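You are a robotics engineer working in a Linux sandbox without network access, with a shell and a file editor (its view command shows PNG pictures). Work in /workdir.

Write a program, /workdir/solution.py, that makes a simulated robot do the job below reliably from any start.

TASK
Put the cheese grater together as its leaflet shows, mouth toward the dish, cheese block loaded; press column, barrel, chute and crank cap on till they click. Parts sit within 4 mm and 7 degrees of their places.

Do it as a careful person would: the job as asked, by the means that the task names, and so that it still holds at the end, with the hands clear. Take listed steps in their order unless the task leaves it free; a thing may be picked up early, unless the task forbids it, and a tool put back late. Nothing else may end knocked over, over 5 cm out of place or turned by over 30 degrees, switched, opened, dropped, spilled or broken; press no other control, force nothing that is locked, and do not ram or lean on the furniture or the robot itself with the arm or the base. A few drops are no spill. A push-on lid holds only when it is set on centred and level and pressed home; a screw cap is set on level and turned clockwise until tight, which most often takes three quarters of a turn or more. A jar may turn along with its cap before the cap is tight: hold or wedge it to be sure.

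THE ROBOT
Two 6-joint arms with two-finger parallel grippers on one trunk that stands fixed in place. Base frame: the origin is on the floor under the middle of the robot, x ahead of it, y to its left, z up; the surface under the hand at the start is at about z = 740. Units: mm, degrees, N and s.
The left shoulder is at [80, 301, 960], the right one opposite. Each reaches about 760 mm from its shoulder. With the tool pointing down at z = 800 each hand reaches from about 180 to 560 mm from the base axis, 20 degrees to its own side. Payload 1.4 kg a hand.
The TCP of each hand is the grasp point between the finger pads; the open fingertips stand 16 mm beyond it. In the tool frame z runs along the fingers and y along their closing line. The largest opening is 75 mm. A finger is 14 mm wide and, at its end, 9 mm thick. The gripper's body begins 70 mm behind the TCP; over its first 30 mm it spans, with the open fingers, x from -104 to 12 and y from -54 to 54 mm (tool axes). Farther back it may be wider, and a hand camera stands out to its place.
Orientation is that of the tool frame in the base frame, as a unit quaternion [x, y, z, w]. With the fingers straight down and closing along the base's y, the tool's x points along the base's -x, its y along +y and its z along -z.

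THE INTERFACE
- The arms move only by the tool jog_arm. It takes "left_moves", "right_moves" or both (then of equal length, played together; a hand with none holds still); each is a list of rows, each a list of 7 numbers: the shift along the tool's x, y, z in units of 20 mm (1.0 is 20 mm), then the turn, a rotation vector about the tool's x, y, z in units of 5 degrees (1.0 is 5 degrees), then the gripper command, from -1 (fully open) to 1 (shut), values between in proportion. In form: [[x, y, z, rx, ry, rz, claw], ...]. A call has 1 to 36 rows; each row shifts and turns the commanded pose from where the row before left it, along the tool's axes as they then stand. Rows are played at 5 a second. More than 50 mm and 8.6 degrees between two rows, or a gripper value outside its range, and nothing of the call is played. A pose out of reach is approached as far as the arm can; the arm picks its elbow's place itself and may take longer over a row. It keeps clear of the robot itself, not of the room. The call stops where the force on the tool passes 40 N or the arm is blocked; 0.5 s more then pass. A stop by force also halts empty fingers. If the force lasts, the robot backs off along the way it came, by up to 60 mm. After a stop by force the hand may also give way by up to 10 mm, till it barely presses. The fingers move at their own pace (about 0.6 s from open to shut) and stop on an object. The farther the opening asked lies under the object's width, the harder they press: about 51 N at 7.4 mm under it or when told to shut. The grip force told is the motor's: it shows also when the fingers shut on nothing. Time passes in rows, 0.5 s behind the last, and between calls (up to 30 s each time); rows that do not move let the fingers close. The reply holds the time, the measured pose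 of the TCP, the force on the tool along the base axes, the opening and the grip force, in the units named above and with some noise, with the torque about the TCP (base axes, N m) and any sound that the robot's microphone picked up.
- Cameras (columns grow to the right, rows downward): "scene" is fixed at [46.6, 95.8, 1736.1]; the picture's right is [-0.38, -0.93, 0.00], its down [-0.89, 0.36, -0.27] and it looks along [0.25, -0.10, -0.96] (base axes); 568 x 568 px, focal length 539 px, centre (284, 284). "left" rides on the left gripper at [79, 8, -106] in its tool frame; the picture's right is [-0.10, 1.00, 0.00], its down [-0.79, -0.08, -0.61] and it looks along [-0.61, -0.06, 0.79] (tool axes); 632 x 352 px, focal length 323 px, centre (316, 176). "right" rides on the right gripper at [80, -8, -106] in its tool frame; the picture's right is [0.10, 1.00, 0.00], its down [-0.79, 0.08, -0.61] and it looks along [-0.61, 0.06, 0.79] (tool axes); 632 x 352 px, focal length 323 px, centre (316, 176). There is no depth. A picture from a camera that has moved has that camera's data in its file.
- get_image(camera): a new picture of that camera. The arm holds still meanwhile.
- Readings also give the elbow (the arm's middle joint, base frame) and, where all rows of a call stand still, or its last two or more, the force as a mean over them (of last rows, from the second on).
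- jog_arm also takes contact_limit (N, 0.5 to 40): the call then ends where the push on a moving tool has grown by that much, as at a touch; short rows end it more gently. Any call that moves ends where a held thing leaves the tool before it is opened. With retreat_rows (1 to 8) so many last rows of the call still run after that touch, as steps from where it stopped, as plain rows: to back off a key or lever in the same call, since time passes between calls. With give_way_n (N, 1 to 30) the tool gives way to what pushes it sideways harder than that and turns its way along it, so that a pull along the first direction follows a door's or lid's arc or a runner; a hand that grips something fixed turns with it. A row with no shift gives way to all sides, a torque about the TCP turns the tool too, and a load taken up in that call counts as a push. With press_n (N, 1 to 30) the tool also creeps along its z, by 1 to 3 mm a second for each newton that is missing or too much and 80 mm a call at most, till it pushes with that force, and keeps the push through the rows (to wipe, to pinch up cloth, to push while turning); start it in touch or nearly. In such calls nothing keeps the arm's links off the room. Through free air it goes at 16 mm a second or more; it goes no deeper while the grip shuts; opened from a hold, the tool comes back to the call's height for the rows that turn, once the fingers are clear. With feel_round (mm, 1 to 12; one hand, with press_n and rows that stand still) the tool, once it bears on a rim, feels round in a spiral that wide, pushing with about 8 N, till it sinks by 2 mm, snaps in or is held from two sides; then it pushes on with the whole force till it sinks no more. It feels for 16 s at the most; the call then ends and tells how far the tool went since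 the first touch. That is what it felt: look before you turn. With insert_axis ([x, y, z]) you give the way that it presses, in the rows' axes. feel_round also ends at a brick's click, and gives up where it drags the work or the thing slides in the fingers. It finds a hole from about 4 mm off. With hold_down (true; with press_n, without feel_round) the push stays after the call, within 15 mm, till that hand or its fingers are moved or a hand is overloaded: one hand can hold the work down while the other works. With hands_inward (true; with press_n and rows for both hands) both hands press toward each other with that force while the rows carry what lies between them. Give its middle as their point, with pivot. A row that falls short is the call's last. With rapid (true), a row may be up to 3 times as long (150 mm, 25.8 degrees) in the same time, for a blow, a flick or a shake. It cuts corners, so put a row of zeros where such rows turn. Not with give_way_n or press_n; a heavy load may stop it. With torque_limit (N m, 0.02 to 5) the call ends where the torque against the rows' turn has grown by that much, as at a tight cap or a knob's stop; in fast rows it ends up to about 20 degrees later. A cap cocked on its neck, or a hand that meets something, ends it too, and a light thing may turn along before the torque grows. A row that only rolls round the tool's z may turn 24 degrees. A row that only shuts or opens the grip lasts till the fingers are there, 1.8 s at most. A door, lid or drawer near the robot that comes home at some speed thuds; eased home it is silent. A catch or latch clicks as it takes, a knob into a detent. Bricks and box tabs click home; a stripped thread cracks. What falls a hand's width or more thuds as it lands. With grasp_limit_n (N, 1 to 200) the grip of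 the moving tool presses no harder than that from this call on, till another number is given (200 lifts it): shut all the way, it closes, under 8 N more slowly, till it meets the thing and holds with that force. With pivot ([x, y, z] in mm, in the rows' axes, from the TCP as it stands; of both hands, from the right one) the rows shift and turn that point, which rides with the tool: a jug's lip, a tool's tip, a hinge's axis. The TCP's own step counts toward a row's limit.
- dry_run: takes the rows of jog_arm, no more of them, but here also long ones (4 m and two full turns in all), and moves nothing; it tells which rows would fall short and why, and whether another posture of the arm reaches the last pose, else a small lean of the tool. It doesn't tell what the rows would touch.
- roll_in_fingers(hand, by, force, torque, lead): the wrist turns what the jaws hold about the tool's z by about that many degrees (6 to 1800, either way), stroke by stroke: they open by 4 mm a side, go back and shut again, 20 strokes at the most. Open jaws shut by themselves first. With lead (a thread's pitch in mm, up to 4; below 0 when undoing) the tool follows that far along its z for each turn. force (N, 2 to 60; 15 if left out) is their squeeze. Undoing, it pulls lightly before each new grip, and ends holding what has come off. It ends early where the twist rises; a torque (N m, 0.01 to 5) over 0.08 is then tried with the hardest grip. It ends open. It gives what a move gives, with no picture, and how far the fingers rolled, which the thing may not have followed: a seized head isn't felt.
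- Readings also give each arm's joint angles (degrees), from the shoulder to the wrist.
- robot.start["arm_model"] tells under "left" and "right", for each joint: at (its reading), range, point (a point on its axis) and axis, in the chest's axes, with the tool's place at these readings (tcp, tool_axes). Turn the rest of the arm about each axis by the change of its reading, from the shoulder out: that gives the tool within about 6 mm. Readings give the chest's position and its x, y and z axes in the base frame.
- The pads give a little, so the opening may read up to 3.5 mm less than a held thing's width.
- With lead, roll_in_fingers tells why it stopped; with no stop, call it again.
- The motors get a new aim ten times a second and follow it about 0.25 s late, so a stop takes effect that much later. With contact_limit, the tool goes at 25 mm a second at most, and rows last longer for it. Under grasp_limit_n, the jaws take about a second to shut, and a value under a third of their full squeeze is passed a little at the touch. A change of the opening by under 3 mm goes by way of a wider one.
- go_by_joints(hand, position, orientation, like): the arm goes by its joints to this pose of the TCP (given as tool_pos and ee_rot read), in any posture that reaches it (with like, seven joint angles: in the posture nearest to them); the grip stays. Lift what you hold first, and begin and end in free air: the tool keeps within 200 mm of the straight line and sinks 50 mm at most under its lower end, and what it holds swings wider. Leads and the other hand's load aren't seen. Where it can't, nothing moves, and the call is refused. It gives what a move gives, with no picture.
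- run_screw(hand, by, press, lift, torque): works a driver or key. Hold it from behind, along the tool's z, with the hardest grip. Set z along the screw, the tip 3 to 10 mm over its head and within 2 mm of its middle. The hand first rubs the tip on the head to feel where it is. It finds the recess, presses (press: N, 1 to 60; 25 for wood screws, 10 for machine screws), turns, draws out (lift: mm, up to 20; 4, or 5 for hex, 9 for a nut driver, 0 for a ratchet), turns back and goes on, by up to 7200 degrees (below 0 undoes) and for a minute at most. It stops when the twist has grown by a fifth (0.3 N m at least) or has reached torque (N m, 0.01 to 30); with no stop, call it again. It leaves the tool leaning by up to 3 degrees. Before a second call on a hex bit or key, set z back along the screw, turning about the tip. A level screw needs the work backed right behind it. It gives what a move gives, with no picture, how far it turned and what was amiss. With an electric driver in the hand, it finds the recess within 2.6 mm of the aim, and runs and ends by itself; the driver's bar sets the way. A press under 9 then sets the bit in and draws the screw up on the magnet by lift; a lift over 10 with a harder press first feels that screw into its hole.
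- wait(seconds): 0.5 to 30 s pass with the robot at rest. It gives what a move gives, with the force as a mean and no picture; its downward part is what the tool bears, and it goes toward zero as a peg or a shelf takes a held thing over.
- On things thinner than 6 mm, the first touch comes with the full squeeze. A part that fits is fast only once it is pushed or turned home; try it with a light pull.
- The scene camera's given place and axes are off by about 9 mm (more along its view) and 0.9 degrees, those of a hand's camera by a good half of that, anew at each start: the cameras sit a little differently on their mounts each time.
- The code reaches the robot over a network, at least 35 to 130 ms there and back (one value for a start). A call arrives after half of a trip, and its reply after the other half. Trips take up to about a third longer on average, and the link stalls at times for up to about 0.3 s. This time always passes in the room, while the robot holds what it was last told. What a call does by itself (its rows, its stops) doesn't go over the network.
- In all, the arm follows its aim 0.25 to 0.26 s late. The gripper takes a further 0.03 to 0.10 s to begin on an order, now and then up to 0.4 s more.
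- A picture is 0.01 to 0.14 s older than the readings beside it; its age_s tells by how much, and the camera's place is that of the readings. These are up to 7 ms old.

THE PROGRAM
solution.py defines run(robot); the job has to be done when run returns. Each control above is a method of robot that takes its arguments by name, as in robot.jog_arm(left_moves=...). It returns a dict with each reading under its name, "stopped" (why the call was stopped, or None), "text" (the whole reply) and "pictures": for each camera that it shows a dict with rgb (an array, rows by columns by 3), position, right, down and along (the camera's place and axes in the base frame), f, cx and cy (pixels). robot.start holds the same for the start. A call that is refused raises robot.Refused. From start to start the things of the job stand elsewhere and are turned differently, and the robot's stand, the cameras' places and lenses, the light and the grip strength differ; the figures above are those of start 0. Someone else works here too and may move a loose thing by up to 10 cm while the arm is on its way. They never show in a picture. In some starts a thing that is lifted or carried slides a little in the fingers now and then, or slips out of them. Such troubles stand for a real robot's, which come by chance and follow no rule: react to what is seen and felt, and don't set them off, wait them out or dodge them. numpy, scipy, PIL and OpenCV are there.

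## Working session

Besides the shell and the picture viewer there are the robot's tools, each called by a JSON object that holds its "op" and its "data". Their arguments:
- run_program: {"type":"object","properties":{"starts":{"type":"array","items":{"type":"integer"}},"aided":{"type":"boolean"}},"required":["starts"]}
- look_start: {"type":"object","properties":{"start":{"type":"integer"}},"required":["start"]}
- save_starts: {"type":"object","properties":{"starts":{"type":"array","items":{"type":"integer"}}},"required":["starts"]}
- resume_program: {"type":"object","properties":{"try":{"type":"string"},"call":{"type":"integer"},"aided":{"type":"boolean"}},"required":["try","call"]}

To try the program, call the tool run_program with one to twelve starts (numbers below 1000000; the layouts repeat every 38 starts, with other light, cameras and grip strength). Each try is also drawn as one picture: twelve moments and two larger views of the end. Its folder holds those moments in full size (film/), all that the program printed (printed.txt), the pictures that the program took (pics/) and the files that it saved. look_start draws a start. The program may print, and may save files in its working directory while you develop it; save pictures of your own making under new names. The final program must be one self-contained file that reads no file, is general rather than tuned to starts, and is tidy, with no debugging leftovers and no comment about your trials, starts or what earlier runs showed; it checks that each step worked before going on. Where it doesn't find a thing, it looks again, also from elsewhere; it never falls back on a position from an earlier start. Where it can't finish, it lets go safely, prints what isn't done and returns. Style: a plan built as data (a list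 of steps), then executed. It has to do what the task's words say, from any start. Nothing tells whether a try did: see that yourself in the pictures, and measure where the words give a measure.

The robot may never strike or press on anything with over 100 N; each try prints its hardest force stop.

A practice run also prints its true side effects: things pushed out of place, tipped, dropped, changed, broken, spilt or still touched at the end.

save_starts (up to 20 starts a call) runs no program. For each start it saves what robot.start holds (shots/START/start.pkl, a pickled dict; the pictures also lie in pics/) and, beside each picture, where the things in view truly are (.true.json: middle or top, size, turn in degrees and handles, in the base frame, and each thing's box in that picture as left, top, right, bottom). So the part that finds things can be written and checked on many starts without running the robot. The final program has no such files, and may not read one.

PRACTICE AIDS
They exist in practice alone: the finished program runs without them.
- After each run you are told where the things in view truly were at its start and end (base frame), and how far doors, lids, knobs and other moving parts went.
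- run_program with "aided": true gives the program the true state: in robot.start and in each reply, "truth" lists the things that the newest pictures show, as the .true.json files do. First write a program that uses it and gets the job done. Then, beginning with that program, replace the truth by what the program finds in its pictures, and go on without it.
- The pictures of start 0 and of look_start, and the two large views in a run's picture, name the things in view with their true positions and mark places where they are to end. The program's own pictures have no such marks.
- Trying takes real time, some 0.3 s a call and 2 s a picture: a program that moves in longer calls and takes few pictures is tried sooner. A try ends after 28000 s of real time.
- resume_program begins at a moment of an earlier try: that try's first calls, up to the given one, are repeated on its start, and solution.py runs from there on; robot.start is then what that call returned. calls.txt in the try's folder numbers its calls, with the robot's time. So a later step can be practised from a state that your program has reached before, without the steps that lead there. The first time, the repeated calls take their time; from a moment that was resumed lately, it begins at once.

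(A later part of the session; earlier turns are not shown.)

```bash
cd /workdir && cat src/b_shape.py src/d_view.py
```

```text
# ---------------------------------------------------------------- shapes

class Shape:
    """A rigid thing as a camera sees it: solids that hide, and edges that show."""

    SPACING = 2.0

    def __init__(self):
        self.solids = []
        self.creases = []
        self.cones = []
        self.blocks = []

    def crease(self, points, tangents, normal_a, normal_b, bevel):
        """A rounded convex edge between two faces; with a bevel of 0, any sharp edge."""
        points = np.asarray(points, float)
        t, a, b = (np.broadcast_to(unit(v), points.shape) for v in (tangents, normal_a, normal_b))
        centres = points - bevel * (a + b) / (1 + np.sum(a * b, 1, keepdims=True))
        self.creases.append(np.c_[centres, t, a, b, np.full(len(points), bevel)])

    def line(self, p, q, normal_a, normal_b, bevel):
        length = norm(q - p)
        count = max(1, int((length - 2 * bevel) / self.SPACING - 0.37))
        shares = 0.5 + (np.arange(count) - (count - 1) / 2) * min(self.SPACING / length, 1 / count)
        self.crease(p + shares[:, None] * (q - p), q - p, normal_a, normal_b, bevel)

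    def prism(self, levels, at=HERE, bevel=0.6, hole=None, stands=False, rims=None):
        """A solid with rectangular sections (half x, half y, z), and a straight hole (half x, half y)."""
        signs = np.array([[1, -1], [1, 1], [-1, 1], [-1, -1]])
        loops = [apply(at, np.c_[signs * (hx, hy), np.full(4, z)]) for hx, hy, z in levels]
        up = at[:3, 2]
        sides = [[unit(np.cross(low[(k + 1) % 4] - low[k], high[k] - low[k])) for k in range(4)]
                 for low, high in zip(loops, loops[1:])]
        faces = [[-up] * 4] + sides + [[up] * 4]
        for i, loop in enumerate(loops):
            for k in range(4):
                if i == 0 and stands:
                    self.line(loop[k], loop[(k + 1) % 4], up, faces[1][k], 0.0)
                elif rims is None or i in rims:
                    self.line(loop[k], loop[(k + 1) % 4], faces[i][k], faces[i + 1][k], bevel)
                if i < len(sides) and norm(loops[i + 1][k] - loop[k]) > 4:
                    self.line(loop[k], loops[i + 1][k], sides[i][k - 1], sides[i][k], bevel)
        holes = []
        if hole:
            bottom, top = levels[0][2], levels[-1][2]
            rim = apply(at, np.c_[signs * hole, np.full(4, top)])
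            for k in range(4):
                self.line(rim[k], rim[(k + 1) % 4], up, -unit(np.cross(rim[(k + 1) % 4] - rim[k], up)), bevel)
            holes = [apply(at, [[*(s * hole), z] for s in signs for z in (bottom - 1, top + 1)])]
        self.solid(np.vstack(loops), holes)
        self.block(at, np.max(levels, 0)[:2], [level[2] for level in levels])

    def lathe(self, profile, at=HERE, bevel=0.6, rims=None, bore=None, smooth=None):
        """A turned solid. Its profile (radius, z) runs outward, up, and in again; a bore is a convex profile."""
        profile = np.array(profile, float)
        steps = unit(np.diff(profile, axis=0))
        normals = np.c_[steps[:, 1], -steps[:, 0]]
        for i in range(1, len(profile) - 1) if rims is None else rims:
            radius, z = profile[i]
            count = max(8, int(2 * np.pi * radius / self.SPACING + 0.37))
            angles = np.arange(count) * 2 * np.pi / count
            out = np.c_[np.cos(angles), np.sin(angles), np.zeros(count)] @ at[:3, :3].T
            a, b = (out * n[0] + at[:3, 2] * n[1] for n in normals[i - 1:i + 1])
            convex = steps[i - 1, 0] * steps[i, 1] - steps[i - 1, 1] * steps[i, 0] > 0
            self.crease(apply(at, Z * z) + radius * out, np.cross(at[:3, 2], out), a, b, bevel * convex)
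        for i in range(len(steps)) if smooth is None else smooth:
            if steps[i, 1] > 0.5:
                count = max(1, int((profile[i + 1, 1] - profile[i, 1]) / self.SPACING - 0.37))
                for share in (np.arange(count) + 0.5) / count:
                    radius, z = profile[i] + share * (profile[i + 1] - profile[i])
                    self.cones.append(np.r_[apply(at, Z * z), at[:3, 2], radius, normals[i]])
        self.solid(self.swept(profile, at), [self.swept(np.array(bore, float), at, 1.01)] if bore else [])
        self.block(at, np.max(profile, 0)[:1], profile[:, 1])

    @staticmethod
    def swept(profile, at, scale=1.0):
        angles = np.arange(20) * np.pi / 10
        return apply(at, [[scale * r * np.cos(a), scale * r * np.sin(a), z] for r, z in profile for a in angles])

    def solid(self, corners, holes=()):
        planes = [np.unique(ConvexHull(c).equations.round(5), axis=0) for c in (corners, *holes)]
        self.solids.append((corners[ConvexHull(corners).vertices], planes))

    def block(self, at, widths, heights):
        """A box (two half widths) or a cylinder (a radius) to keep clear of."""
        self.blocks.append((inv(at @ shift(z=(min(heights) + max(heights)) / 2)), np.r_[widths, np.ptp(heights) / 2]))

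    def distance(self, points):
        nearest = np.full(points.shape[:-1], np.inf)
        for into, half in self.blocks:
            x, y, z = np.moveaxis(np.abs(apply(into, points)), -1, 0)
            beyond = np.stack([x, y, z] if len(half) == 3 else [np.hypot(x, y), z], -1) - half
            nearest = np.minimum(nearest, norm(np.maximum(beyond, 0), axis=-1) + np.minimum(beyond.max(-1), 0))
        return nearest

    def done(self):
        self.creases = np.vstack(self.creases)
        self.cones = np.array(self.cones).reshape(-1, 9)
        self.corners = np.vstack([corners for corners, _ in self.solids])
        self.middle = (self.corners.min(0) + self.corners.max(0)) / 2
        self.radius = norm(self.corners - self.middle, axis=1).max()
        self.balls = np.c_[self.creases[::5, :3], np.zeros(len(self.creases[::5]))]
        return self

    def resting(self, turn):
        """The pose in which it lies on a level face, turned like this, with its middle over the origin."""
        corners = apply(turn, self.corners)
        return pose(-np.r_[apply(turn, self.middle)[:2], corners[:, 2].min()]) @ turn

    def edges(self, eye):
        """Points, tangents and steps off the surface of the edges seen from `eye`; which face it; which are outlines."""
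        c, t, a, b, bevel = np.split(self.creases, [3, 6, 9, 12], axis=1)
        ray = unit(eye - c)
        front_a, front_b = np.sum(a * ray, 1) > 0, np.sum(b * ray, 1) > 0
        outline = front_a != front_b
        across = unit(np.cross(t, ray))
        across *= np.sign(np.sum(across * (a + b), 1, keepdims=True))
        normal = np.where(outline[:, None], across, unit(a + b))
        found = [(c + bevel * normal, t, normal * (0.5 + 0.45 * bevel), front_a | front_b, outline)]
        centre, axis, radius, slope = np.split(self.cones, [3, 6, 7], axis=1)
        along = np.sum((eye - centre) * axis, 1, keepdims=True)
        out = eye - centre - along * axis
        reach = np.maximum(norm(out, axis=1, keepdims=True), 1e-6)
        cosine = (radius - along * slope[:, 1:] / slope[:, :1]) / reach
        shows = np.abs(cosine[:, 0]) < 0.98
        cosine = np.clip(cosine, -1, 1)
        for side in (1, -1):
            spoke = (cosine * out + side * np.sqrt(1 - cosine ** 2) * np.cross(axis, out)) / reach
            found.append((centre + radius * spoke, slope[:, :1] * axis - slope[:, 1:] * spoke,
                          0.5 * (slope[:, :1] * spoke + slope[:, 1:] * axis), shows, np.ones(len(centre), bool)))
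        return [np.concatenate(column) for column in zip(*found)]

    def hides(self, eye, points, swell=0.0):
        """Which points lie behind this shape, seen from `eye`."""
        rays = points - eye
        hidden = np.zeros(len(points), bool)
        near = norm(np.cross(unit(rays), self.middle - eye), axis=1) < self.radius + swell
        if not near.any():
            return hidden
        rays = rays[near]
        thin = 0.3 / norm(rays, axis=1)
        for _, (outer, *holes) in self.solids:
            enter, leave = self.crossing(outer, eye, rays, swell)
            enter, leave = np.maximum(enter, 0), np.minimum(leave, 1)
            length = leave - enter
            for hole in holes:
                first, last = self.crossing(hole, eye, rays, -swell)
                length = length - np.maximum(0, np.minimum(last, leave) - np.maximum(first, enter))
            hidden[near] |= length > thin
        return hidden

    @staticmethod
    def crossing(planes, eye, rays, swell):
        rate = rays @ planes[:, :3].T
        rate[rate == 0] = 1e-9
        share = (swell - planes[:, 3] - planes[:, :3] @ eye) / rate
        return np.where(rate < 0, share, -np.inf).max(1), np.where(rate > 0, share, np.inf).min(1)
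# ---------------------------------------------------------------- pictures

OPPONENT = np.array([[0.33, 0.34, 0.33], [0.7, 0.0, -0.7], [0.6, -1.0, 0.4]], np.float32)


def grown(mask, pixels):
    return cv2.dilate(mask, cv2.getStructuringElement(cv2.MORPH_ELLIPSE, (2 * pixels + 1,) * 2))


class View:
    """One picture, its edge strengths, and what stands between the camera and the scene."""

    def __init__(self, rgb, f, centre):
        self.rgb, self.f, self.centre = np.ascontiguousarray(rgb), f, np.asarray(centre, float)
        self.size = np.array(rgb.shape[1::-1])
        smooth = cv2.GaussianBlur(self.rgb.astype(np.float32), (0, 0), 0.7)
        colour = smooth @ OPPONENT.T
        dx, dy = (cv2.Scharr(colour, cv2.CV_32F, *order) / 32 for order in ((1, 0), (0, 1)))
        light = cv2.GaussianBlur(smooth.max(2), (0, 0), 3) + 40
        self.tensor = np.dstack([(dx * dx).sum(2), (dx * dy).sum(2), (dy * dy).sum(2)]) / light[..., None] ** 2
        self.blocked = np.pad(np.zeros(self.size[::-1] - 2, np.uint8), 1, constant_values=1)
        self.colours, self.screens = self.sort_colours(np.log(smooth + 8)), []

    @staticmethod
    def sort_colours(logs):
        """Each pixel's colour, judged against the table's wood."""
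        tints = np.dstack([logs[..., 0] - logs[..., 1], logs[..., 1] - logs[..., 2], logs[..., 1]])
        wood, some = np.array([0.25, 0.30, 4.9]), tints[::4, ::4].reshape(-1, 3)
        for width in (0.13, 0.09):
            alike = some[np.all(np.abs(some - wood) < (width, width, 0.8), 1)]
            if len(alike) > 400:
                wood = np.median(alike, 0)
        red, yellow, light = np.moveaxis(tints - wood, -1, 0)
        warmth = red + yellow
        tests = [red - 0.6 * yellow > 0.27, yellow > 0.22, warmth < -0.64,
                 (light < -0.9) | (light < -0.42) & (warmth < -0.22), warmth < -0.16]
        return np.select(tests, [RED, YELLOW, BLUE, DARK, PALE], WOOD).astype(np.uint8)

    def shrunk(self, times):
        def shrink(image):
            return cv2.resize(image, None, fx=1 / times, fy=1 / times, interpolation=cv2.INTER_AREA)
        small = View(shrink(self.rgb), self.f / times, (self.centre + 0.5) / times - 0.5)
        small.blocked = shrink(self.blocked * 255)
        return small

    def silhouette(self, placed):
        mask = np.zeros_like(self.blocked)
        for shape, seen_at in placed:
            for corners, _ in shape.solids:
                points = apply(seen_at, corners)
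                pixels = np.rint(self.project(points[points[:, 2] > 10])).astype(np.int32)
                if len(pixels) > 2:
                    cv2.fillConvexPoly(mask, cv2.convexHull(pixels), 1)
        return mask

    @staticmethod
    def at(image, pixels):
        u, v = (np.clip(pixels[..., k] + 0.5, 0, image.shape[1 - k] - 1).astype(np.intp) for k in (0, 1))
        return image[v, u]

    def block_fingers(self, tool_at, gap):
        """Leaves out the hand's own fingers and body."""
        outline = np.vstack([[[12, 26, -70], [9, 23, -60]], FINGER_BACK[::-1], FINGER_TIP[::-1], FINGER_EDGE, [[-95, 0, -70]]])
        plate = np.array([[12, 66, -70], [-104, 66, -70], [-104, -66, -70], [12, -66, -70]])
        for points in (*both_fingers(outline, gap), plate):
            cv2.fillPoly(self.blocked, [np.rint(self.project(apply(tool_at, points))).astype(np.int32)], 1)
        self.blocked = grown(self.blocked, 4)

    def project(self, points):
        scale = self.f / np.maximum(points[..., 2], 1.0)
        return np.stack([points[..., 0] * scale + self.centre[0], points[..., 1] * scale + self.centre[1]], -1)

    def ray(self, pixels):
        flat = (np.asarray(pixels, float) - self.centre) / self.f
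        return np.concatenate([flat, np.ones(flat.shape[:-1] + (1,))], -1)

    def free(self, pixels):
        return self.at(self.blocked, pixels) == 0

    def edginess(self, points, sighting):
        """How many of a sighting's edges lie on edges of the picture, for each set of places of its points."""
        pixels = self.project(points)
        strength = self.strength(pixels, sighting.normals) ** 2
        return (strength / (strength + 0.03 ** 2) * self.free(pixels)) @ np.where(sighting.outline, 1.0, 0.5)

    def strength(self, pixels, normals):
        """How sharply the colour changes along the normals, less the change across them."""
        at = pixels.astype(np.float32)
        g = cv2.remap(self.tensor, at[..., 0], at[..., 1], cv2.INTER_LINEAR)
        nx, ny = normals[..., 0], normals[..., 1]
        along = g[..., 0] * nx * nx + 2 * g[..., 1] * nx * ny + g[..., 2] * ny * ny
        return np.sqrt(np.maximum(along - 2.5 * (g[..., 0] + g[..., 2] - along), 0))


class Screen:
    """The balls of the other arm, in a camera's frame: they hide what lies behind them."""

    def __init__(self, balls):
        balls = balls[(balls[:, 3] > 0) & (balls[:, 2] > 0.5 * balls[:, 3] + 15)]
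        self.centres, self.radii = balls[:, :3], 1.15 * balls[:, 3]
        self.solids = [(c + r * unit(np.cross(c, spokes(10))), None) for c, r in zip(self.centres, self.radii)]

    def hides(self, _eye, points):
        along = unit(points) @ self.centres.T
        return np.any((along < norm(points, axis=1)[:, None]) & (np.sum(self.centres ** 2, 1) - along ** 2 < self.radii ** 2), 1)


class Sighting:
    """The edges of one shape in one picture, each with the picture's edges that lie near it."""

    def __init__(self, view, shape, seen_at, others=(), reach=6, most=400, whole=False):
        self.view = view
        eye = inv(seen_at)[:3, 3]
        points, tangents, outward, facing, outline = shape.edges(eye)
        there = apply(seen_at, points)
        pixels = view.project(there)
        along = view.project(there + tangents @ seen_at[:3, :3].T) - pixels
        index = np.flatnonzero(facing & (there[:, 2] > 20) & (norm(along, axis=1) * there[:, 2] > 0.3 * view.f))
        index = index[~shape.hides(eye, points[index] + outward[index])]
        possible = max(len(index), 1)
        index = index[whole | view.free(pixels[index])]
        for other, other_at in others:
            back = inv(other_at)
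            index = index[~other.hides(back[:3, 3], apply(back, there[index] + outward[index] @ seen_at[:3, :3].T))]
        self.share = len(index) / possible
        index = index[::len(index) // most + 1]
        self.points, self.outline = points[index], outline[index]
        self.origins = pixels[index]
        self.normals = unit(along[index]) @ np.array([[0, 1], [-1, 0]])
        self.offsets = self.peaks = np.zeros((len(index), 1))
        if len(index) and reach:
            self.search(reach)

    def search(self, reach):
        steps = np.arange(-reach - 1, reach + 1.01, 0.75)
        pixels = self.origins[:, None] + steps[:, None] * self.normals[:, None]
        s = self.view.strength(pixels, self.normals[:, None])
        low, mid, high = s[:, :-2], s[:, 1:-1], s[:, 2:]
        peak = (mid > low) & (mid >= high) & self.view.free(pixels[:, 1:-1])
        self.offsets = steps[1:-1] + 0.375 * np.clip((high - low) / np.maximum(2 * mid - low - high, 1e-9), -1, 1)
        self.peaks = peak * mid ** 2 / (mid ** 2 + 0.022 ** 2)

    def misses(self, seen_at):
        there = apply(seen_at, self.points)
        return there, self.offsets - np.sum((self.view.project(there) - self.origins) * self.normals, 1)[:, None]

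    def equations(self, seen_at, blur):
        """Per edge point: the rate of its picture place by a step of the shape, its miss, and its weight."""
        there, miss = self.misses(seen_at)
        likely = self.peaks * np.exp(-0.5 * (miss / blur) ** 2)
        total = likely.sum(1)
        weight = np.where(self.outline, 1.0, 0.6) * total / (total + 0.25)
        flat = there[:, :2] / there[:, 2:]
        push = np.c_[self.normals, -np.sum(self.normals * flat, 1)] * self.view.f / there[:, 2:] @ seen_at[:3, :3]
        return np.c_[push, np.radians(np.cross(self.points, push))], (likely * miss).sum(1) / (total + 1e-9), weight

    def support(self, seen_at):
        """The share of the visible edges that the picture bears out."""
        if not len(self.points):
            return 0.0
        hit = (self.peaks * np.exp(-0.5 * (self.misses(seen_at)[1] / 1.1) ** 2)).max(1)
        return np.average(hit, weights=np.where(self.outline, 1.0, 0.4))


class Match:
    """A shape's pose in a picture, fitted to the edges from a first guess."""

    STAGES = ((6, 2.5), (4, 1.3), (3, 0.8))

    def __init__(self, view, shape, expected, doubt, guess, others):
        self.seen_at, prior = guess, inv(doubt)
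        for reach, blur in self.STAGES:
            self.sighting = Sighting(view, shape, self.seen_at, others, reach)
            for _ in range(4):
                rates, miss, weight = self.sighting.equations(self.seen_at, blur)
                weighted = rates.T * weight / (3 * blur ** 2)
                self.information, self.pull = weighted @ rates, weighted @ miss
                off = to_step(inv(expected) @ self.seen_at)
                step = np.linalg.solve(prior + self.information, self.pull - prior @ off)
                self.seen_at = self.seen_at @ from_step(step)
                self.pull = self.pull - self.information @ step
        self.count = len(self.sighting.points)
        self.support = self.sighting.support(self.seen_at)
        self.surprise = off @ prior @ off
        self.merit = self.count * (self.support - 0.3) - self.surprise

    def evidence(self):
        """Information and pull, less what the shape's own small errors leave open."""
        ray = inv(self.seen_at)[:3, 3]
        errors = block_diag(0.12 ** 2 * np.eye(3) + 0.004 ** 2 * np.outer(ray, ray), 0.15 ** 2 * np.eye(3))
        damping = inv(np.eye(6) + self.information @ errors)
        return damping @ self.information, damping @ self.pull


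def guesses(view, shape, expected, doubt, others, count=3):
    """The poses that the edges favour, on a grid along the directions of most doubt, each with its merit."""
    sighting = Sighting(view, shape, expected, others, reach=0, most=90)
    if len(sighting.points) < 10:
        return []
    root = np.linalg.cholesky(doubt)
    _, spreads, axes = np.linalg.svd(sighting.equations(expected, 1.0)[0] @ root / np.sqrt(len(sighting.points)), False)
    spacing = max(1.5, (np.prod(6 * spreads[:4] + 1) / 6000) ** (1 / 3))
    ranges = [np.arange(-(3 * s // spacing), 3 * s // spacing + 1) * spacing / s for s in spreads[:4] + 1e-9]
    sigmas = grid(*ranges)
    sigmas = sigmas[norm(sigmas, axis=1) < 3.5]
    poses = expected @ from_step(sigmas @ axes[:4] @ root.T)
    merits = view.edginess(apply(poses, sighting.points), sighting) - 0.5 * np.sum(sigmas ** 2, 1)
    found = []
    while len(found) < count and merits.max() > -np.inf:
        best = merits.argmax()
        found.append((merits[best], poses[best]))
        merits[norm((sigmas - sigmas[best]) * spreads[:4], axis=1) < 4] = -np.inf
    return found


def best_match(view, shape, expected, doubt, others):
    found = guesses(view, shape, expected, doubt, others)
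    matches = [Match(view, shape, expected, doubt, guess, others) for merit, guess in found if merit >= 0.8 * found[0][0]]
    return max(matches, key=lambda match: match.merit, default=None)


def colours_fit(view, part, seen_at, others, shades=()):
    """The shares of the part's colours and these shades inside its outline, and of its main colour and of wood round it."""
    inside = view.silhouette([(part.shape, seen_at)])
    free = (view.blocked == 0) & (view.silhouette(others) == 0)
    within = view.colours[free & (grown(1 - inside, 2) == 0)]
    around = view.colours[free & (grown(inside, 6) > grown(inside, 2))]
    if min(len(within), len(around)) < 20:
        return 1.0, 0.0, 1.0
    return np.isin(within, part.colours + shades).mean(), np.mean(around == part.colours[0]), np.mean(around == WOOD)


def on_level(view, camera, pixels, height):
    """Where the rays through these pixels meet a level plane."""
    rays = view.ray(pixels) @ camera[:3, :3].T
    return camera[:3, 3] + rays * (height - camera[2, 3]) / np.minimum(rays[:, 2:], -1e-3)


def candidates(view, camera, part, rest, others, allowed):
    """Poses on the table, best first, where the part's mark has its colour and its edges are borne out."""
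    *mark, radius = part.mark if rest is HERE else np.multiply(part.mark, (1, 1, 0.6, 0.5))
    mark, seen = apply(rest, mark), inv(camera)
    scale = view.f / max(camera[2, 3] - TABLE, 140)
    times = int(np.clip(np.rint(part.shape.radius * scale / 36), 1, 3))
    small = view.shrunk(times)
    coloured = (view.colours == part.colours[0]) & (view.silhouette(others) == 0) & (view.blocked == 0)
    pixels = grid(*(np.arange(0, size, 1.5 * times) for size in view.size))
    pixels = pixels[view.at(cv2.blur(coloured.astype(np.float32), (int(3 * radius * scale) + 3,) * 2), pixels) > 0.12]
    spots = on_level(view, camera, pixels, TABLE + mark[2])
    ring = apply(spin(Z, np.arange(0, 360, 30)), X)
    spots = spots[allowed(spots)]
    spots = spots[view.at(coloured, view.project(apply(seen, spots[:, None] + radius * ring))).mean(1) > 0.55]
    around = view.project(apply(seen, spots[:, None] - Z * mark[2] + (part.shape.radius + 6) * ring))
    spots = spots[(view.at(view.colours, around) == WOOD).mean(1) > 0.35]
    found = []
    while len(spots):
        near = norm(spots - spots[0], axis=1) < 50 * times
        group, spots, tries = spots[near], spots[~near], []
        middle = group.mean(0)
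        for yaw in np.arange(0, part.period if rest is HERE else 360, 7.5):
            there = pose(middle) @ spin(Z, yaw) @ pose(-mark) @ rest
            sighting = Sighting(small, part.shape, seen @ there, reach=0, most=60, whole=True)
            places = apply(seen @ there, sighting.points) + ((group - middle) @ seen[:3, :3].T)[:, None]
            merits = small.edginess(places, sighting) / (len(sighting.points) + 1)
            tries.append((merits.max(), pose(group[merits.argmax()] - middle) @ there))
        found += sorted(tries, key=lambda entry: -entry[0])[:4]
    return [there for merit, there in sorted(found, key=lambda entry: -entry[0])[:7] if merit > 0.35]
```

```bash
cd /workdir && cat dev/ed.py dev/pic.py dev/sm.sh dev/allfake.sh dev/fake.py dev/devlog.py dev/main.py build.py
```

```text
def sub(f,a,b,n=1):
    f='/workdir/'+f; s=open(f).read(); assert s.count(a)==n,(f,a,s.count(a))
    open(f,'w').write(s.replace(a,b))
def between(f,a,b,new):
    f='/workdir/'+f; s=open(f).read(); assert s.count(a)==1,(f,a,s.count(a)); i=s.index(a); j=s.index(b,i+1) if b else len(s)
    open(f,'w').write(s[:i]+new+s[j:])
import sys,glob,json,os; sys.path.insert(0,'/workdir')
from solution import *
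import solution
def pic(run,call):
    calls=[int(l.split()[0]) for l in open(f'/workdir/runs/{run}/calls.txt') if 'get_image' in l]
    files=sorted([f for f in glob.glob(f'/workdir/runs/{run}/pics/*.png') if not os.path.basename(f).startswith('000')],key=lambda f:int(os.path.basename(f).split('_')[0]))
    f=files[calls.index(call)]; j=json.load(open(f[:-4]+'.json'))
    v=View(cv2.imread(f)[:,:,::-1],j['f'],(j['cx']-.5,j['cy']-.5))
    return v,pose(j['position'],Rotation.from_matrix(np.c_[j['right'],j['down'],j['along']]).as_matrix()),f
def ck(run,call):
    import base64
    return solution.RESTORE(None,base64.b64encode(open(f'/workdir/runs/{run}/ck_{call:04d}.bin','rb').read()))
#!/bin/bash
# sm.sh RUNDIR [pattern]: compact, de-duplicated summary
grep "${2:-SETBACK\|CHOOSE\|SEATED\|STAND\|MOVED\|PRESS [m]\|CRASH}" runs/$1/log.txt | sed 's/truth@.*z \[[0-9., ]*\]//; s/<run_path>.Setback://; s/\.0\([], ]\)/\1/g; s/ tilt 0//; s/  */ /g; s/ [0-9]*s\]/]/' | cut -c1-${W:-150} | awk '{k=$0; sub(/^\[[0-9]*\]/,"",k); if(!s[k]++) print}'
#!/bin/bash
cd /workdir; export OMP_NUM_THREADS=1 OPENBLAS_NUM_THREADS=1
(FK=a timeout 560 python dev/fake.py $(seq 0 2 37) > /tmp/a.txt 2>&1 & FK=b timeout 560 python dev/fake.py $(seq 1 2 37) > /tmp/b.txt 2>&1; wait)
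cat /tmp/a.txt /tmp/b.txt | grep -v "is put" | uniq | cut -c1-130 | sed 's/ calls /:/; s/ secs /,/' | tr '\n' ' '; echo
cat /tmp/fk[ab]/log.txt | grep '=====\|CHOOSE\|STAND\|STEP move' | awk '/=====/{k=$4; n=0} /STAND|STEP move/{print k,$0} /CHOOSE/{ if (($NF=="-inf" || $NF+0<'${1:-17}') && n++<1) print k, $0}' | cut -c1-150
# smoke test: kinematic fake robot, truth-seeded belief
import sys,os,pickle,json,time; sys.path.insert(0,'/workdir'); D='/tmp/fk'+os.environ.get('FK',''); os.makedirs(D,exist_ok=True); os.chdir(D)
from solution import *
import solution
solution.CHECKPOINT=lambda c,t:solution.P('STEP',t)
def true_pose(t): return standing(t['centre'][0],t['centre'][1],t['yaw'])
def layout(s):
    d=[t for c in ('scene','left','right') for t in json.load(open(f'/workdir/shots/{s}/pics/000_{c}.true.json'))['things']]
    T={solution._NAMES.get(t['name'],t['name']):true_pose(t) for t in d}; T['hopper']=T['mill hopper']@shift(-35); room=Room()
    room.wall=T['hopper'][1,3]+708; room.leaflet=T['hopper'][0,3]+35+230; room.mill=T['hopper'][1,3]-80
    return {n:T[n] for n in LOOKS},room
class Fake:
    Refused=RuntimeError
    def __init__(s,k):
        s.start=pickle.load(open(f'/workdir/shots/{k}/start.pkl','rb')); s.r={k:v for k,v in s.start.items()}; s.r['text']=''; s.r['stopped']=None; s.width={}; s.cmd={}; s.want=0
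    def jog_arm(s,**kw):
        for h in SIDES:
            if h+'_moves' in kw:
                T=pose(s.r[h+'_tool_pos'],Rotation.from_quat(s.r[h+'_ee_rot']).as_matrix()); assert 0<len(kw[h+'_moves'])<=36
                q=joints_for(SIDES[h],T); C=s.cmd.get(h,T); H=np.array([.1,.2,.12,.7,.5,.6])
                for row in kw[h+'_moves']:
                    st=np.array(row[:6])*Driver.ROW; assert norm(st[:3])<=50 and norm(st[3:])<=8.6,st
                    C=C@from_step(st); c=joints_for(SIDES[h],C); q=np.clip(q,c-H,c+H)
                s.cmd[h]=C; T=linkage(SIDES[h],q)[-1]; s.r[h+'_joint angles']=list(np.insert(q,2,0).round(1))
                if row[6]<1: s.width[h]=0
                s.r[h+'_tool_pos']=list(T[:3,3].round(1)); s.r[h+'_ee_rot']=list(Rotation.from_matrix(T[:3,:3]).as_quat().round(3)); s.r[h+'_finger_gap']=max((1-row[6])*37.5,s.want*(row[6]==1))
        return s.r
    def get_image(s,camera): return s.r
def seeded(k):
    f=Fitter(Counting(Fake(k))); T,f.room=layout(k)
    for n,p in f.parts.items(): p.lay(T[n],1,1); p.sightings=5
    pl=[T[n][:2,3] for n in T if n!='hopper']; f.span=np.min(pl,0),np.max(pl,0)
    def look(hand,seek=()):
        for p in f.parts.values(): p.sightings+=1
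        return {n:None for n in f.parts}
    f.look=look; slide=f.slide; leave=f.leave
    def l2(j,short):
        leave(j,0)
    f.leave=l2
    def d2(j,t): f.clicks+=1; return t
    f.drive=f.pinch=d2
    seize=f.seize
    def p2(part,move): f.robot.r.want=move.width; seize(part,move)
    f.seize=p2; f.view=None; f.scene.square_scores=lambda *a:1.0*(np.abs(ROLLS-1)<.5)
    return f
if __name__=='__main__':
    for k in map(int,sys.argv[1:]):
        f=seeded(k); t=time.time(); solution._S['calls']=0; solution.P('=====',k); execute(f); print(k,'calls',solution._S['calls'],'secs',round(time.time()-t),flush=True)
# dev-only logging
import pickle, time, io, base64, traceback, zlib, re
np.set_printoptions(precision=1, suppress=True, linewidth=250)
_NAMES={'grater foot':'foot','cheese dish':'dish','grater column':'column','grater barrel':'barrel','grater drum':'drum','grater crank':'crank','crank cap':'cap','feed chute':'chute','cheese block':'cheese','cheese pusher':'pusher'}
_S=dict(calls=0,truth={},f=None,t=0,n=0)
def P(*a):
    if _S['f'] is None: _S['f']=open('log.txt','w')
    print(f"[{_S['calls']} {_S['t']:.0f}s]",*a,file=_S['f'],flush=True)
def DEBUG(*a): pass
def DOUBT(p,m,own):
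    if not (m.support>p.support+(-0.1 if own>.6 else .15) and m.surprise<30) and (m.sighting.share>.4): _S.setdefault('doubt',[]).append(f'{p.name}(s{m.support:.2f} n{m.count} u{m.surprise:.0f} c{own:.2f} v{m.sighting.share:.2f})')
class Counting:
    def __init__(s,r): s.r=r; s.start=r.start; s.Refused=r.Refused
    def __getattr__(s,n):
        def f(**k):
            _S['calls']+=1
            out=getattr(s.r,n)(**k); _S['t']=out.get('time_s',_S['t'])
            tr=out.get('truth')
            if tr and n=='get_image':
                for t in (tr['things'] if isinstance(tr,dict) else tr):
                    if t['name'] in _NAMES: _S['truth'][_NAMES[t['name']]]=(_S['calls'],t)
            return out
        return f
def _fmt(T): return f"{T[:3,3]} yaw {yaw_of(T):.0f} tilt {np.degrees(np.arccos(np.clip(T[2,2],-1,1))):.0f}"
def _tr(n):
    if n not in _S['truth']: return ''
    c,t=_S['truth'][n]; return f"truth@{c} {t['centre']} yaw {t['yaw']} tilt {t['tilt']} z {t['foot_top_z']}"
def LOG(kind,c,*a):
    if kind=='jog':
        rows,opt,r=a
        for h in c.hands:
            if h.held: _S.setdefault('was',{}).pop(h.held.name,None)
        for k,v in rows.items():
            h=c.hands[k.startswith('right')]; v=np.array(v); W=h.world()
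            P(' jog',h.name[0],len(v),'sum',(v[:,:6].sum(0)*c.ROW),'at',W[:3,3],'F',h.force,'gap',h.gap,opt or '',r['stopped'] or '')
        t=[l for l in r['text'].splitlines() if l and not re.match(r'(left|right|time|chest|truth)',l)]
        if t: P('   text:',' | '.join(t)[:400])
    elif kind=='look':
        h,view,m=a; seen=inv(h.camera.world())
        P('LOOK',h.name[0],' '.join(f'{n}:{x.support:.2f}/{x.count}/{x.surprise:.0f}' for n,x in m.items()),'| miss',[p.name for p in c.parts.values() if p.misses and p.known()],'lost',[p.name for p in c.parts.values() if not p.known()],*_S.pop('doubt',[]))
        for n,(k,t) in _S['truth'].items():
            p=c.parts[n]; was=_S.setdefault('was',{}).get(n)
            if p.bearer is not None and not (was and was[2] is p.bearer): _S['was'].pop(n,None); was=None
            if p.bearer in c.hands: continue
            if was and (norm(np.subtract(was[1],t['centre']))>6 or n=='foot' and abs(was[3]-t['yaw'])>3): P('MOVED',n,was[0],was[1],was[3],'->',k,t['centre'],t['yaw'],'tilt',t['tilt'])
            if k==_S['calls'] or was: _S['was'][n]=(k,t['centre'],p.bearer,t['yaw'])
        if h.held: P('   held',to_step(h.held.local))
        im=cv2.resize(view.rgb[:,:,::-1],None,fx=2,fy=2,interpolation=cv2.INTER_CUBIC); kn=c.scene.known()
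        for p in kn:
            at=seen@p.world(); s=Sighting(view,p.shape,at,[(o.shape,seen@o.world()) for o in kn if o is not p],reach=3)
            if not len(s.points): continue
            for q,w in zip(view.project(apply(at,s.points))*2+.5,s.equations(at,1.0)[2]):
                cv2.circle(im,(int(q[0]*16),int(q[1]*16)),14,((0,255,0) if p.name in m else (0,255,255)) if w>.3 else (255,0,255),-1,cv2.LINE_AA,4)
        cv2.imwrite(f"look_{_S['calls']:04d}.jpg",im,[cv2.IMWRITE_JPEG_QUALITY,85])
    elif kind=='fingers':
        h,m=a; P('fingers',h.name,m and round(m.support,2),h.camera.local[:3,3])
    elif kind=='choose':
        p,taking,ending,stops,scores=a
        P('CHOOSE',p.name,_fmt(p.world()),_tr(p.name),f'take {taking.max():.0f} end {ending.max():.0f} direct {np.minimum(taking,ending.max(0)).max():.0f} stops {len(stops)} score {scores.max():.0f}')
    elif kind=='press':
        j,n=a; P('PRESS',n,j.part.name,f'left {j.track().left():.1f}',to_step(inv(j.base.world()@j.at)@j.part.world()),'F',j.hand.force,'clicks',c.clicks,c.pops)
    elif kind=='slide':
        t,=a; P('  slide',t.hand.name[0],f'short {t.short():.1f} left {t.left():.1f} push {t.push:.1f} res {-t.hand.force@t.way:.1f} side',t.miss()-t.way*t.short(),'F',t.hand.force,'lag',t.hand.lag)
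    elif kind=='feel':
        t,w,d=a; P('  feel',f'short {t.short():.1f} left {t.left():.1f} res {-t.hand.force@t.way:.1f} drag {d:.1f} want',w,'at',w-t.aside(),'F',t.hand.force,f'{apart(t.end,t.hand.world())[1]:.1f}')
    elif kind=='step':
        h,t,p=a; P('  step',h.name[0],'miss',apply(t,p)-apply(h.world(),p),f'{apart(t,h.world())[1]:.1f}','lag',h.lag)
    elif kind=='seated':
        p,at=a; P('SEATED',p.name,p in c.seated,p in c.snapped,to_step(inv(at)@p.local) if p.bearer else 'OFF',_tr(p.name),'|',_tr(p.bearer.name) if p.bearer else '')
    elif kind=='stand': P('STAND',_fmt(a[0]),'->',_fmt(a[1]),[p.name for p in a[2]],_tr('foot'))
    elif kind=='SETBACK': P('SETBACK',' < '.join(re.findall(r', in (\w+)',a[0])[::-1]),'::',a[0].strip().splitlines()[-1][-150:])
    elif kind=='rolled': P('ROLLED',_fmt(a[0].world()),'x',a[0].world()[:3,0]*57.3,_tr('drum'))
    else: P(kind,*a)
class _Pk(pickle.Pickler):
    def persistent_id(s,o):
        if isinstance(o,type) and globals().get(o.__name__) is o and o.__module__==Shape.__module__: return ('class',o.__name__)
        if isinstance(o,(Counting,View,Grasps,Move)): return ('none',)
        if isinstance(o,Shape): return ('none',)
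    def reducer_override(s,o):
        if type(o).__module__==Shape.__module__ and not isinstance(o,type): return (object.__new__,(type(o),),o.__dict__)
        return NotImplemented
class _Un(pickle.Unpickler):
    def persistent_load(s,i): return globals()[i[1]] if i[0]=='class' else None
def CHECKPOINT(c,tag):
    b=io.BytesIO(); _Pk(b).dump((c,_S['calls'])); open(f"ck_{_S['calls']:04d}.bin",'wb').write(zlib.compress(b.getvalue())); P('STEP',tag)
def RESTORE(robot,blob):
    c,_S['calls']=_Un(io.BytesIO(zlib.decompress(base64.b64decode(blob)))).load(); c.robot=robot; sh=catalogue()
    for n,p in c.parts.items(): p.shape=sh[n]; p.rests[0]=HERE; p.colours,p.mark,p.period,p.support=LOOKS[n]
    PATCH(c,robot); c.scene.square=sh['square']; c.grasps={n:Grasps(n,c.parts.get(n,c.parts["drum"]).shape) for n in GRIPS}
    return c
def PATCH(c,robot): pass
def run(robot):
    robot=Counting(robot)
    try:
        f=RESTORE(robot,BLOB) if BLOB else Fitter(robot)
        execute(f); CHECKPOINT(f,'end')
    except Exception: P('CRASH',traceback.format_exc()); print(traceback.format_exc()[-300:])
"""python build.py final | dev [devmain.py] [checkpoint.bin]"""
import sys,glob,base64
HEAD='''"""Puts the cheese grater together as its leaflet shows."""

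from dataclasses import dataclass
from itertools import compress, islice

import cv2
import numpy as np
from numpy.linalg import inv, norm
from scipy.linalg import block_diag
from scipy.spatial import ConvexHull
from scipy.spatial.distance import cdist
from scipy.spatial.transform import Rotation
'''
src='\n\n'.join([HEAD]+[open(f).read() for f in sorted(glob.glob('/workdir/src/[a-z]_*.py'))])
if sys.argv[1]=='final':
    src=''.join(l for l in src.splitlines(True) if not l.rstrip().endswith('# dev'))
else:
    src+='\n'+open('/workdir/dev/devlog.py').read()
    src+='\nBLOB=%r\n'%(base64.b64encode(open(sys.argv[3],'rb').read()).decode() if len(sys.argv)>3 else None)
    src+=open(sys.argv[2] if len(sys.argv)>2 else '/workdir/dev/main.py').read()
compile(src,'solution.py','exec')
open('/workdir/solution.py','w').write(src)
print(len(src.splitlines()),'lines')
```

```bash
cd /workdir && dev/sm.sh 021_start43 | head -30; grep -n "met something" runs/021_start43/log.txt | cut -c1-120 | head; ls runs/021_start43/*.bin | tr '\n' ' ' | sed 's#runs/021_start43/##g'
```

```text
[45] STAND [312.2 173.1 740.1] yaw 93 -> [320. 140. 740.] yaw 102 tilt 0 [] 
[80] CHOOSE dish [428.4 138.2 739.9] yaw 2 take 37 end 37 direct 37 stops 1 score 37
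[143] SEATED dish True False [-0.2 1.6 0.1 0.1 -0.2 0. ] 
[143] CHOOSE column [250.4 3. 739.9] yaw 9 take 34 end 37 direct 34 stops 1 score 34
[199] SEATED column True True [ 0. 0.1 0.4 -0.4 0.2 0.5] 
[199] CHOOSE barrel [365.4 346.3 740. ] yaw 36 take 37 end 37 direct 14 stops 19 score 30
[234] CHOOSE barrel [441.8 141. 740. ] yaw 60 take 37 end 37 direct 37 stops 1 score 37
[278] SEATED barrel True True [-0.1 -1.5 1.2 -0.9 -0. 0.5] 
[288] CHOOSE drum [476.1 234.7 740. ] yaw 176 take 37 end 37 direct -inf stops 78 score 27
[336] CHOOSE drum [437.2 93.6 767.3] yaw -174 tilt 92 take 37 end 37 direct 33 stops 1 score 34
[422] MOVED drum 404 [303, 178, 861] 11 -> 422 [301, 189, 861] 11 tilt 92
[422] SEATED drum True False [0.1 0.5 0. 0.2 0.7 0.1] 
[432] CHOOSE crank [508.3 44.9 740. ] yaw 148 take 33 end 34 direct -inf stops 109 score 20
[433] SETBACK jog < set_gap < seize < pick < fetch < fit :: a move was stopped: stopped in row 3 (left hand): the held thing left the tool; the comman
[468] CHOOSE crank [437.1 153. 740. ] yaw -101 take 34 end 34 direct 25 stops 1 score 26
[485] SETBACK step_to < line_up < seize < pick < fetch < fit :: the left hand met something
[488] CHOOSE crank [437. 153. 740.] yaw -100 take 34 end 34 direct 25 stops 1 score 26
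[558] CHOOSE crank [437. 153. 740.] yaw -100 take 34 end 34 direct 25 stops 1 score 25
[584] SETBACK jog < follow < travel < go < hover < fit :: a move was stopped: stopped in row 33 (left hand): the held thing left the tool; the command
[616] SETBACK sees_held < put_away < recover < attempt :: the crank slipped from the fingers
[731] SETBACK find_parts < attempt :: not found: crank
799:[485 609s] SETBACK step_to < line_up < seize < pick < fetch < fit :: <run_path>.Setback: the left hand met something
839:[507 630s] SETBACK step_to < line_up < seize < pick < fetch < fit :: <run_path>.Setback: the left hand met something
874:[527 651s] SETBACK step_to < line_up < seize < pick < fetch < fit :: <run_path>.Setback: the left hand met something
909:[548 672s] SETBACK step_to < line_up < seize < pick < fetch < fit :: <run_path>.Setback: the left hand met something
ck_0000.bin ck_0045.bin ck_0077.bin ck_0080.bin ck_0143.bin ck_0199.bin ck_0278.bin ck_0432.bin ck_0433.bin ck_0488.bin ck_0510.bin ck_0530.bin ck_0558.bin ck_0617.bin ck_0731.bin ck_0845.bin ck_0959.bin ck_1073.bin ck_1187.bin ck_1302.bin 
```

```bash
cd /workdir && sed -n '770,800p' runs/021_start43/log.txt | cut -c1-200; echo ...; awk 'NR>=935 && NR<=985' runs/021_start43/log.txt | cut -c1-220
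```

```text
[467 590s]  jog l 1 sum [0. 0. 0. 0. 0. 0.] at [439.5 152.9 809.4] F [ 1.5 -1.  -1.7] gap 36.1  
[468 590s] LOOK l foot:0.66/131/4 crank:0.78/152/3 cheese:0.76/117/10 barrel:0.55/64/22 dish:0.68/77/11 | miss [] lost []
[468 590s] CHOOSE crank [437.1 153.  740. ] yaw -101 tilt 0 truth@468 [433.0, 148.0, 759.0] yaw -101.0 tilt 0 z [740.0, 778.0] take 34 end 34 direct 25 stops 1 score 26
[469 594s]  jog l 14 sum [-52.4   3.3 -11.9   2.4  62.8   5.3] at [450.7 217.  807.2] F [-0.7 -0.7  1.8] gap 36.1  
[470 595s]  jog l 1 sum [0. 0. 0. 0. 0. 0.] at [450.6 216.9 807.2] F [-1.  -1.6  1. ] gap 36.1  
[471 595s] LOOK l foot:0.82/147/2 crank:0.78/156/2 cheese:0.81/117/1 column:0.88/76/2 | miss [] lost []
[472 596s]  jog l 2 sum [-1.5 -0.4 13.1 -0.1 -0.  -0.8] at [447.4 210.2 797.5] F [-0.3  1.2  1.5] gap 36.1  
[472 596s]   step l miss [ 2.   0.1 -0.1] 0.5 lag [ 0.1  0.3 -0.1 -0.9 -0.6  0.5]
[473 598s]  jog l 2 sum [-2.6 -0.3 12.5  0.1  0.1  0.2] at [445.3 204.8 784.6] F [-0.7  0.9  1.5] gap 36.1  
[473 598s]   step l miss [ 2.2 -0.1  2.3] 0.5 lag [-0.   0.  -0.2 -0.4 -0.7  0.2]
[474 598s]  jog l 2 sum [-1.2 -0.4 12.2  0.   0.1 -0. ] at [443.  197.3 773.7] F [0.  0.5 1.9] gap 36.1  
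[474 598s]   step l miss [2.6 1.8 2.6] 0.5 lag [-0.2  0.2 -0.7  0.1 -0.6  0.1]
[475 600s]  jog l 2 sum [ 0.5 -0.  -3.6 -0.2  0.1  0.7] at [446.5 198.7 776.8] F [-3.9 -0.9  1.9] gap 36.1  
[475 600s]   step l miss [-0.8  0.4 -0.6] 0.4 lag [-0.1  0.1 -0.1  0.7 -0.3 -0.9]
[476 600s]  jog l 1 sum [0. 0. 0. 0. 0. 0.] at [446.1 198.4 777. ] F [0.4 0.1 1. ] gap 36.1  
[477 600s] LOOK l foot:0.79/136/1 crank:0.80/158/1 cheese:0.80/117/1 column:0.90/58/1 | miss [] lost []
[478 602s]  jog l 2 sum [-0.5 -2.9  7.6  0.7 -0.1 -0.2] at [446.6 194.3 771.8] F [-1.  -0.3  1.7] gap 36.1  
[478 602s]   step l miss [-1.   0.6  0.2] 0.2 lag [ 0.   0.1  0.4 -0.5 -0.5  0.6]
[479 603s]  jog l 2 sum [-0.8  1.3  6.4 -0.1 -0.1 -0.2] at [444.7 191.7 767.5] F [-0.1  0.6  1.9] gap 36.1  
[479 603s]   step l miss [ 0.1 -0.2 -0.4] 0.3 lag [ 0.1  0.1  0.3 -0.7 -0.4  0.7]
[480 604s]  jog l 2 sum [-0.7  0.2  6.9 -0.1 -0.1 -0.3] at [442.7 188.  762.8] F [-0.7  0.5  3.5] gap 36.1  
[480 604s]   step l miss [ 1.1  0.2 -0.7] 0.5 lag [ 0.2  0.2 -0.2 -0.6  0.1  0.8]
[481 605s]  jog l 2 sum [-2.6  1.1  7.5 -0.5 -0.9 -0.3] at [442.9 185.2 762.2] F [0.  5.3 9.5] gap 36.1  
[481 605s]   step l miss [-0.  -0.3 -5.2] 1.4 lag [ 0.5  0.6 -0.2 -0.9  1.6  0.4]
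[482 606s]  jog l 2 sum [-3.  -0.   4.1 -0.5 -1.2  0.4] at [443.3 184.3 761.3] F [-5.   8.3 16.8] gap 35.7  
[482 606s]   step l miss [-0.4  0.6 -4.2] 1.5 lag [ 0.4  0.1  0.4 -1.8  1.7  0.4]
[483 607s]  jog l 2 sum [ 2.5  0.7 -2.4 -0.1  1.  -0.3] at [443.4 184.1 762.1] F [ 1.9  8.6 13.1] gap 35.8  
[484 608s]  jog l 2 sum [ 2.4  0.5 -2.  -0.   0.8 -0.2] at [443.3 184.1 762.3] F [-4.3  6.6 12.5] gap 35.8  
[485 609s]  jog l 2 sum [ 1.3 -0.  -1.  -0.1  0.5 -0.1] at [443.  184.2 762.5] F [-3.1  6.5 10.7] gap 35.9  
[485 609s] SETBACK step_to < line_up < seize < pick < fetch < fit :: <run_path>.Setback: the left hand met something
[486 610s]  jog l 3 sum [  0.5   2.2 -20.1  -0.4  -1.    0.4] at [442.1 192.6 768.6] F [-0.3 -0.9 -2.6] gap 36.2  
...
[562 687s]  jog l 2 sum [-0.5 -0.5 11.5  0.   0.1 -0.4] at [445.5 212.5 795. ] F [ 1.5  0.3 -0.9] gap 36.3  
[562 687s]   step l miss [ 1.7 -0.2 -1.1] 0.3 lag [ 0.   0.6 -0.2 -0.8 -0.8  0.6]
[563 688s]  jog l 2 sum [-1.  -1.  13.   0.1  0.4 -0.1] at [447.2 207.2 784.1] F [0.  0.1 1.9] gap 36.3  
[563 688s]   step l miss [-0.9 -1.4  1. ] 0.5 lag [ 0.1 -0.   0.6 -0.8 -1.1  0.4]
[564 689s]  jog l 2 sum [ 0.8  0.1 12.4  0.1  0.6 -0.2] at [443.3 200.6 773. ] F [-4.5  0.3  1.8] gap 36.3  
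[564 689s]   step l miss [ 2.2 -1.4  3.2] 0.5 lag [ 0.3 -0.2 -0.  -0.7 -0.8  0.8]
[565 690s]  jog l 2 sum [ 2.7 -3.1 -2.3  0.5  0.1  0.3] at [445.8 198.5 774.6] F [-1.6  0.7 -0.2] gap 36.3  
[565 690s]   step l miss [-0.3  0.6  1.5] 0.2 lag [ 0.  -0.5  0.2 -0.7 -0.6  0.4]
[566 691s]  jog l 1 sum [0. 0. 0. 0. 0. 0.] at [445.9 198.4 774.6] F [-1.2  0.8 -0.3] gap 36.3  
[567 691s] LOOK l foot:0.79/133/1 crank:0.80/156/1 cheese:0.79/117/0 column:0.92/55/1 | miss [] lost []
[568 692s]  jog l 2 sum [-0.6  0.8  9.7 -0.3  0.1 -0.2] at [446.2 192.5 769.9] F [0.7 0.3 2.6] gap 36.3  
[568 692s]   step l miss [-1.2  1.9 -1.1] 0.2 lag [-0.2  0.4  0.1 -0.2 -0.5  0.2]
[569 693s]  jog l 2 sum [-1.3  0.2  8.3  0.1  0.1 -0. ] at [444.9 188.5 762.7] F [-0.6  1.   1.7] gap 36.3  
[569 693s]   step l miss [-0.9  1.1  0.2] 0.2 lag [-0.1  0.   0.3 -0.5 -0.5  0.3]
[570 694s]  jog l 2 sum [-0.1  1.1  8.2 -0.2  0.  -0.2] at [444.5 183.1 762.1] F [0.2 5.4 8.4] gap 36.3  
[570 694s]   step l miss [-1.6  1.8 -5.1] 1.7 lag [ 0.3  0.3  0.2 -0.8  1.1  0.3]
[571 695s]  jog l 2 sum [-4.3  2.   3.1 -0.6 -1.5  0.2] at [443.8 182.5 761.8] F [ 4.4  8.  12.8] gap 35.7  
[571 695s]   step l miss [-1.   2.4 -4.8] 1.9 lag [ 0.3  0.6 -0.3 -0.2  2.3 -0.3]
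[572 696s]  jog l 2 sum [-3.7  4.1  2.  -1.4 -1.3  0.4] at [443.2 182.4 760.9] F [-1.8  6.3 14.7] gap 35.9  
[572 696s]   step l miss [-0.3  2.5 -3.9] 1.5 lag [ 0.1  0.3 -0.3  0.5  1.8 -1. ]
[573 697s]  jog l 2 sum [-4.3  0.9  1.4 -0.4 -1.3  0.4] at [443.2 182.6 760.7] F [-2.7  4.5 15.4] gap 35.9  
[573 697s]   step l miss [-0.3  2.3 -3.7] 1.3 lag [ 0.1  0.3 -0.2  0.2  1.8 -0.5]
[574 698s]  jog l 2 sum [-4.   0.9  1.4 -0.4 -1.2  0.1] at [443.  182.5 760.2] F [-1.6  5.5 17.5] gap 35.9  
[574 698s]   step l miss [-0.1  2.4 -3.2] 0.9 lag [-0.1  0.1  0.3 -0.4  1.3 -0.3]
[575 699s]  jog l 2 sum [-3.1 -0.9 -0.5  0.7 -1.   0.5] at [443.3 183.5 760.2] F [ 3.5  4.8 17.4] gap 35.9  
[575 699s]   step l miss [-0.4  1.4 -3.2] 0.8 lag [-0.1 -0.1  0.5 -1.3  1.2 -0.2]
[576 700s]  jog l 2 sum [-3.8  1.7  3.3 -0.3 -0.7 -0.1] at [441.9 183.5 759.1] F [ 4.3  4.3 19.8] gap 35.9  
[576 700s]   step l miss [ 1.   1.5 -2.1] 0.6 lag [-0.1  0.4 -0.1 -0.7  1.3 -0.3]
[577 701s]  jog l 2 sum [-2.6 -0.6  0.6 -0.  -0.6  0.1] at [443.1 183.4 759.1] F [-1.   3.3 22.1] gap 35.9  
[577 701s]   step l miss [-0.2  1.5 -2.1] 0.6 lag [-0.   0.1  0.2 -1.1  1.2 -0.3]
[578 702s]  jog l 2 sum [-2.8  0.6  0.7 -0.  -0.6  0. ] at [441.2 183.8 758.9] F [ 6.2  4.7 21.9] gap 35.9  
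[578 702s]   step l miss [ 1.7  1.1 -1.8] 0.8 lag [-0.1  0.2 -0.2 -0.7  1.4 -0.2]
[579 704s]  jog l 3 sum [0. 0. 0. 0. 0. 0.] at [440.7 183.7 759. ] F [ 3.6  4.4 21.7] gap 20.7 {'grasp_limit_n': 200} 
[580 705s]  jog l 4 sum [ 16.3   5.1 -18.8  -0.9   0.3  -0.4] at [436.5 187.4 762.7] F [ 0.2 -1.1  2.7] gap 20.6  
[580 705s]   step l miss [ 4.2 -3.6 18.9] 4.8 lag [-0.8 -0.7 -0.9  3.  -4.1 -0.7]
[581 706s]  jog l 4 sum [ 26.6  -4.2 -32.2   1.4   4.6  -0.7] at [439.1 191.4 790.3] F [ 0.2  0.2 -3.6] gap 20.6  
[581 706s]   step l miss [ 1.6 -7.7 13.8] 5.0 lag [-0.4 -1.1  0.8  0.  -5.5 -0.8]
[582 707s]  jog l 1 sum [0. 0. 0. 0. 0. 0.] at [439.  191.4 790.5] F [-0.1 -0.5 -2.6] gap 20.6  
[583 707s] LOOK l foot:0.76/180/3 cheese:0.80/117/2 crank:0.70/115/6 column:0.88/92/1 dish:0.63/27/0 | miss [] lost []
[583 707s]    held [  11.    -0.6   36.7 -170.     0.3  -58.9]
[584 715s]  jog l 33 sum [ 258.5 -129.  -216.7   67.6  -15.9  157.8] at [289.9 287.8 871.6] F [ 0.   1.7 -1.5] gap 0.2  stopped in row 33 (left hand): the held thing left the tool; the commanded pose is now the measured 
[584 715s]    text: heard: thud | stopped in row 33 (left hand): the held thing left the tool; the commanded pose is now the measured one
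[584 715s] SETBACK jog < follow < travel < go < hover < fit :: <run_path>.Setback: a move was stopped: stopped in row 33 (left hand): the held thing left the tool; the commanded pose is now the measured one
[585 716s]  jog l 2 sum [ 0.  0.  0.  0. -0. -0.] at [289.7 287.2 872.1] F [ 0.2  2.  -1.5] gap 0.2  
[585 716s]  jog r 2 sum [-0.6 -0.3  0.   0.   0.   0.1] at [ 258.7 -297.5 1069.6] F [0.  1.  1.5] gap 46.6  
[586 717s]  jog l 2 sum [-0.6 -0.2  0.1  0.   0.  -0.9] at [288.8 286.6 872.1] F [-1.8 -0.7 -0.6] gap 0.2  
[586 717s]  jog r 2 sum [-0.4 -1.2 -0.   0.1 -0.   0.3] at [ 259.7 -297.6 1070.1] F [-1.4  0.5 -2.4] gap 46.6  
[587 718s]  jog l 2 sum [-0.7 -0.6  0.6  0.2  0.  -1.2] at [289.3 286.3 873.3] F [0.8 2.4 0.1] gap 0.2  
[587 718s]  jog r 2 sum [-1.1 -0.5  0.   0.1 -0.   0.1] at [ 260.5 -298.5 1070.4] F [-0.6 -1.  -0.2] gap 46.6  
[588 719s]  jog l 2 sum [-0.9  0.3 -0.5 -0.1  0.  -1.4] at [289.6 286.2 874. ] F [-1.  -0.5 -1.3] gap 0.2  
[588 719s]  jog r 2 sum [-0.9 -0.7 -0.   0.1 -0.   0.2] at [ 261.7 -299.1 1071.6] F [-1.2  0.4 -2. ] gap 46.6  
```

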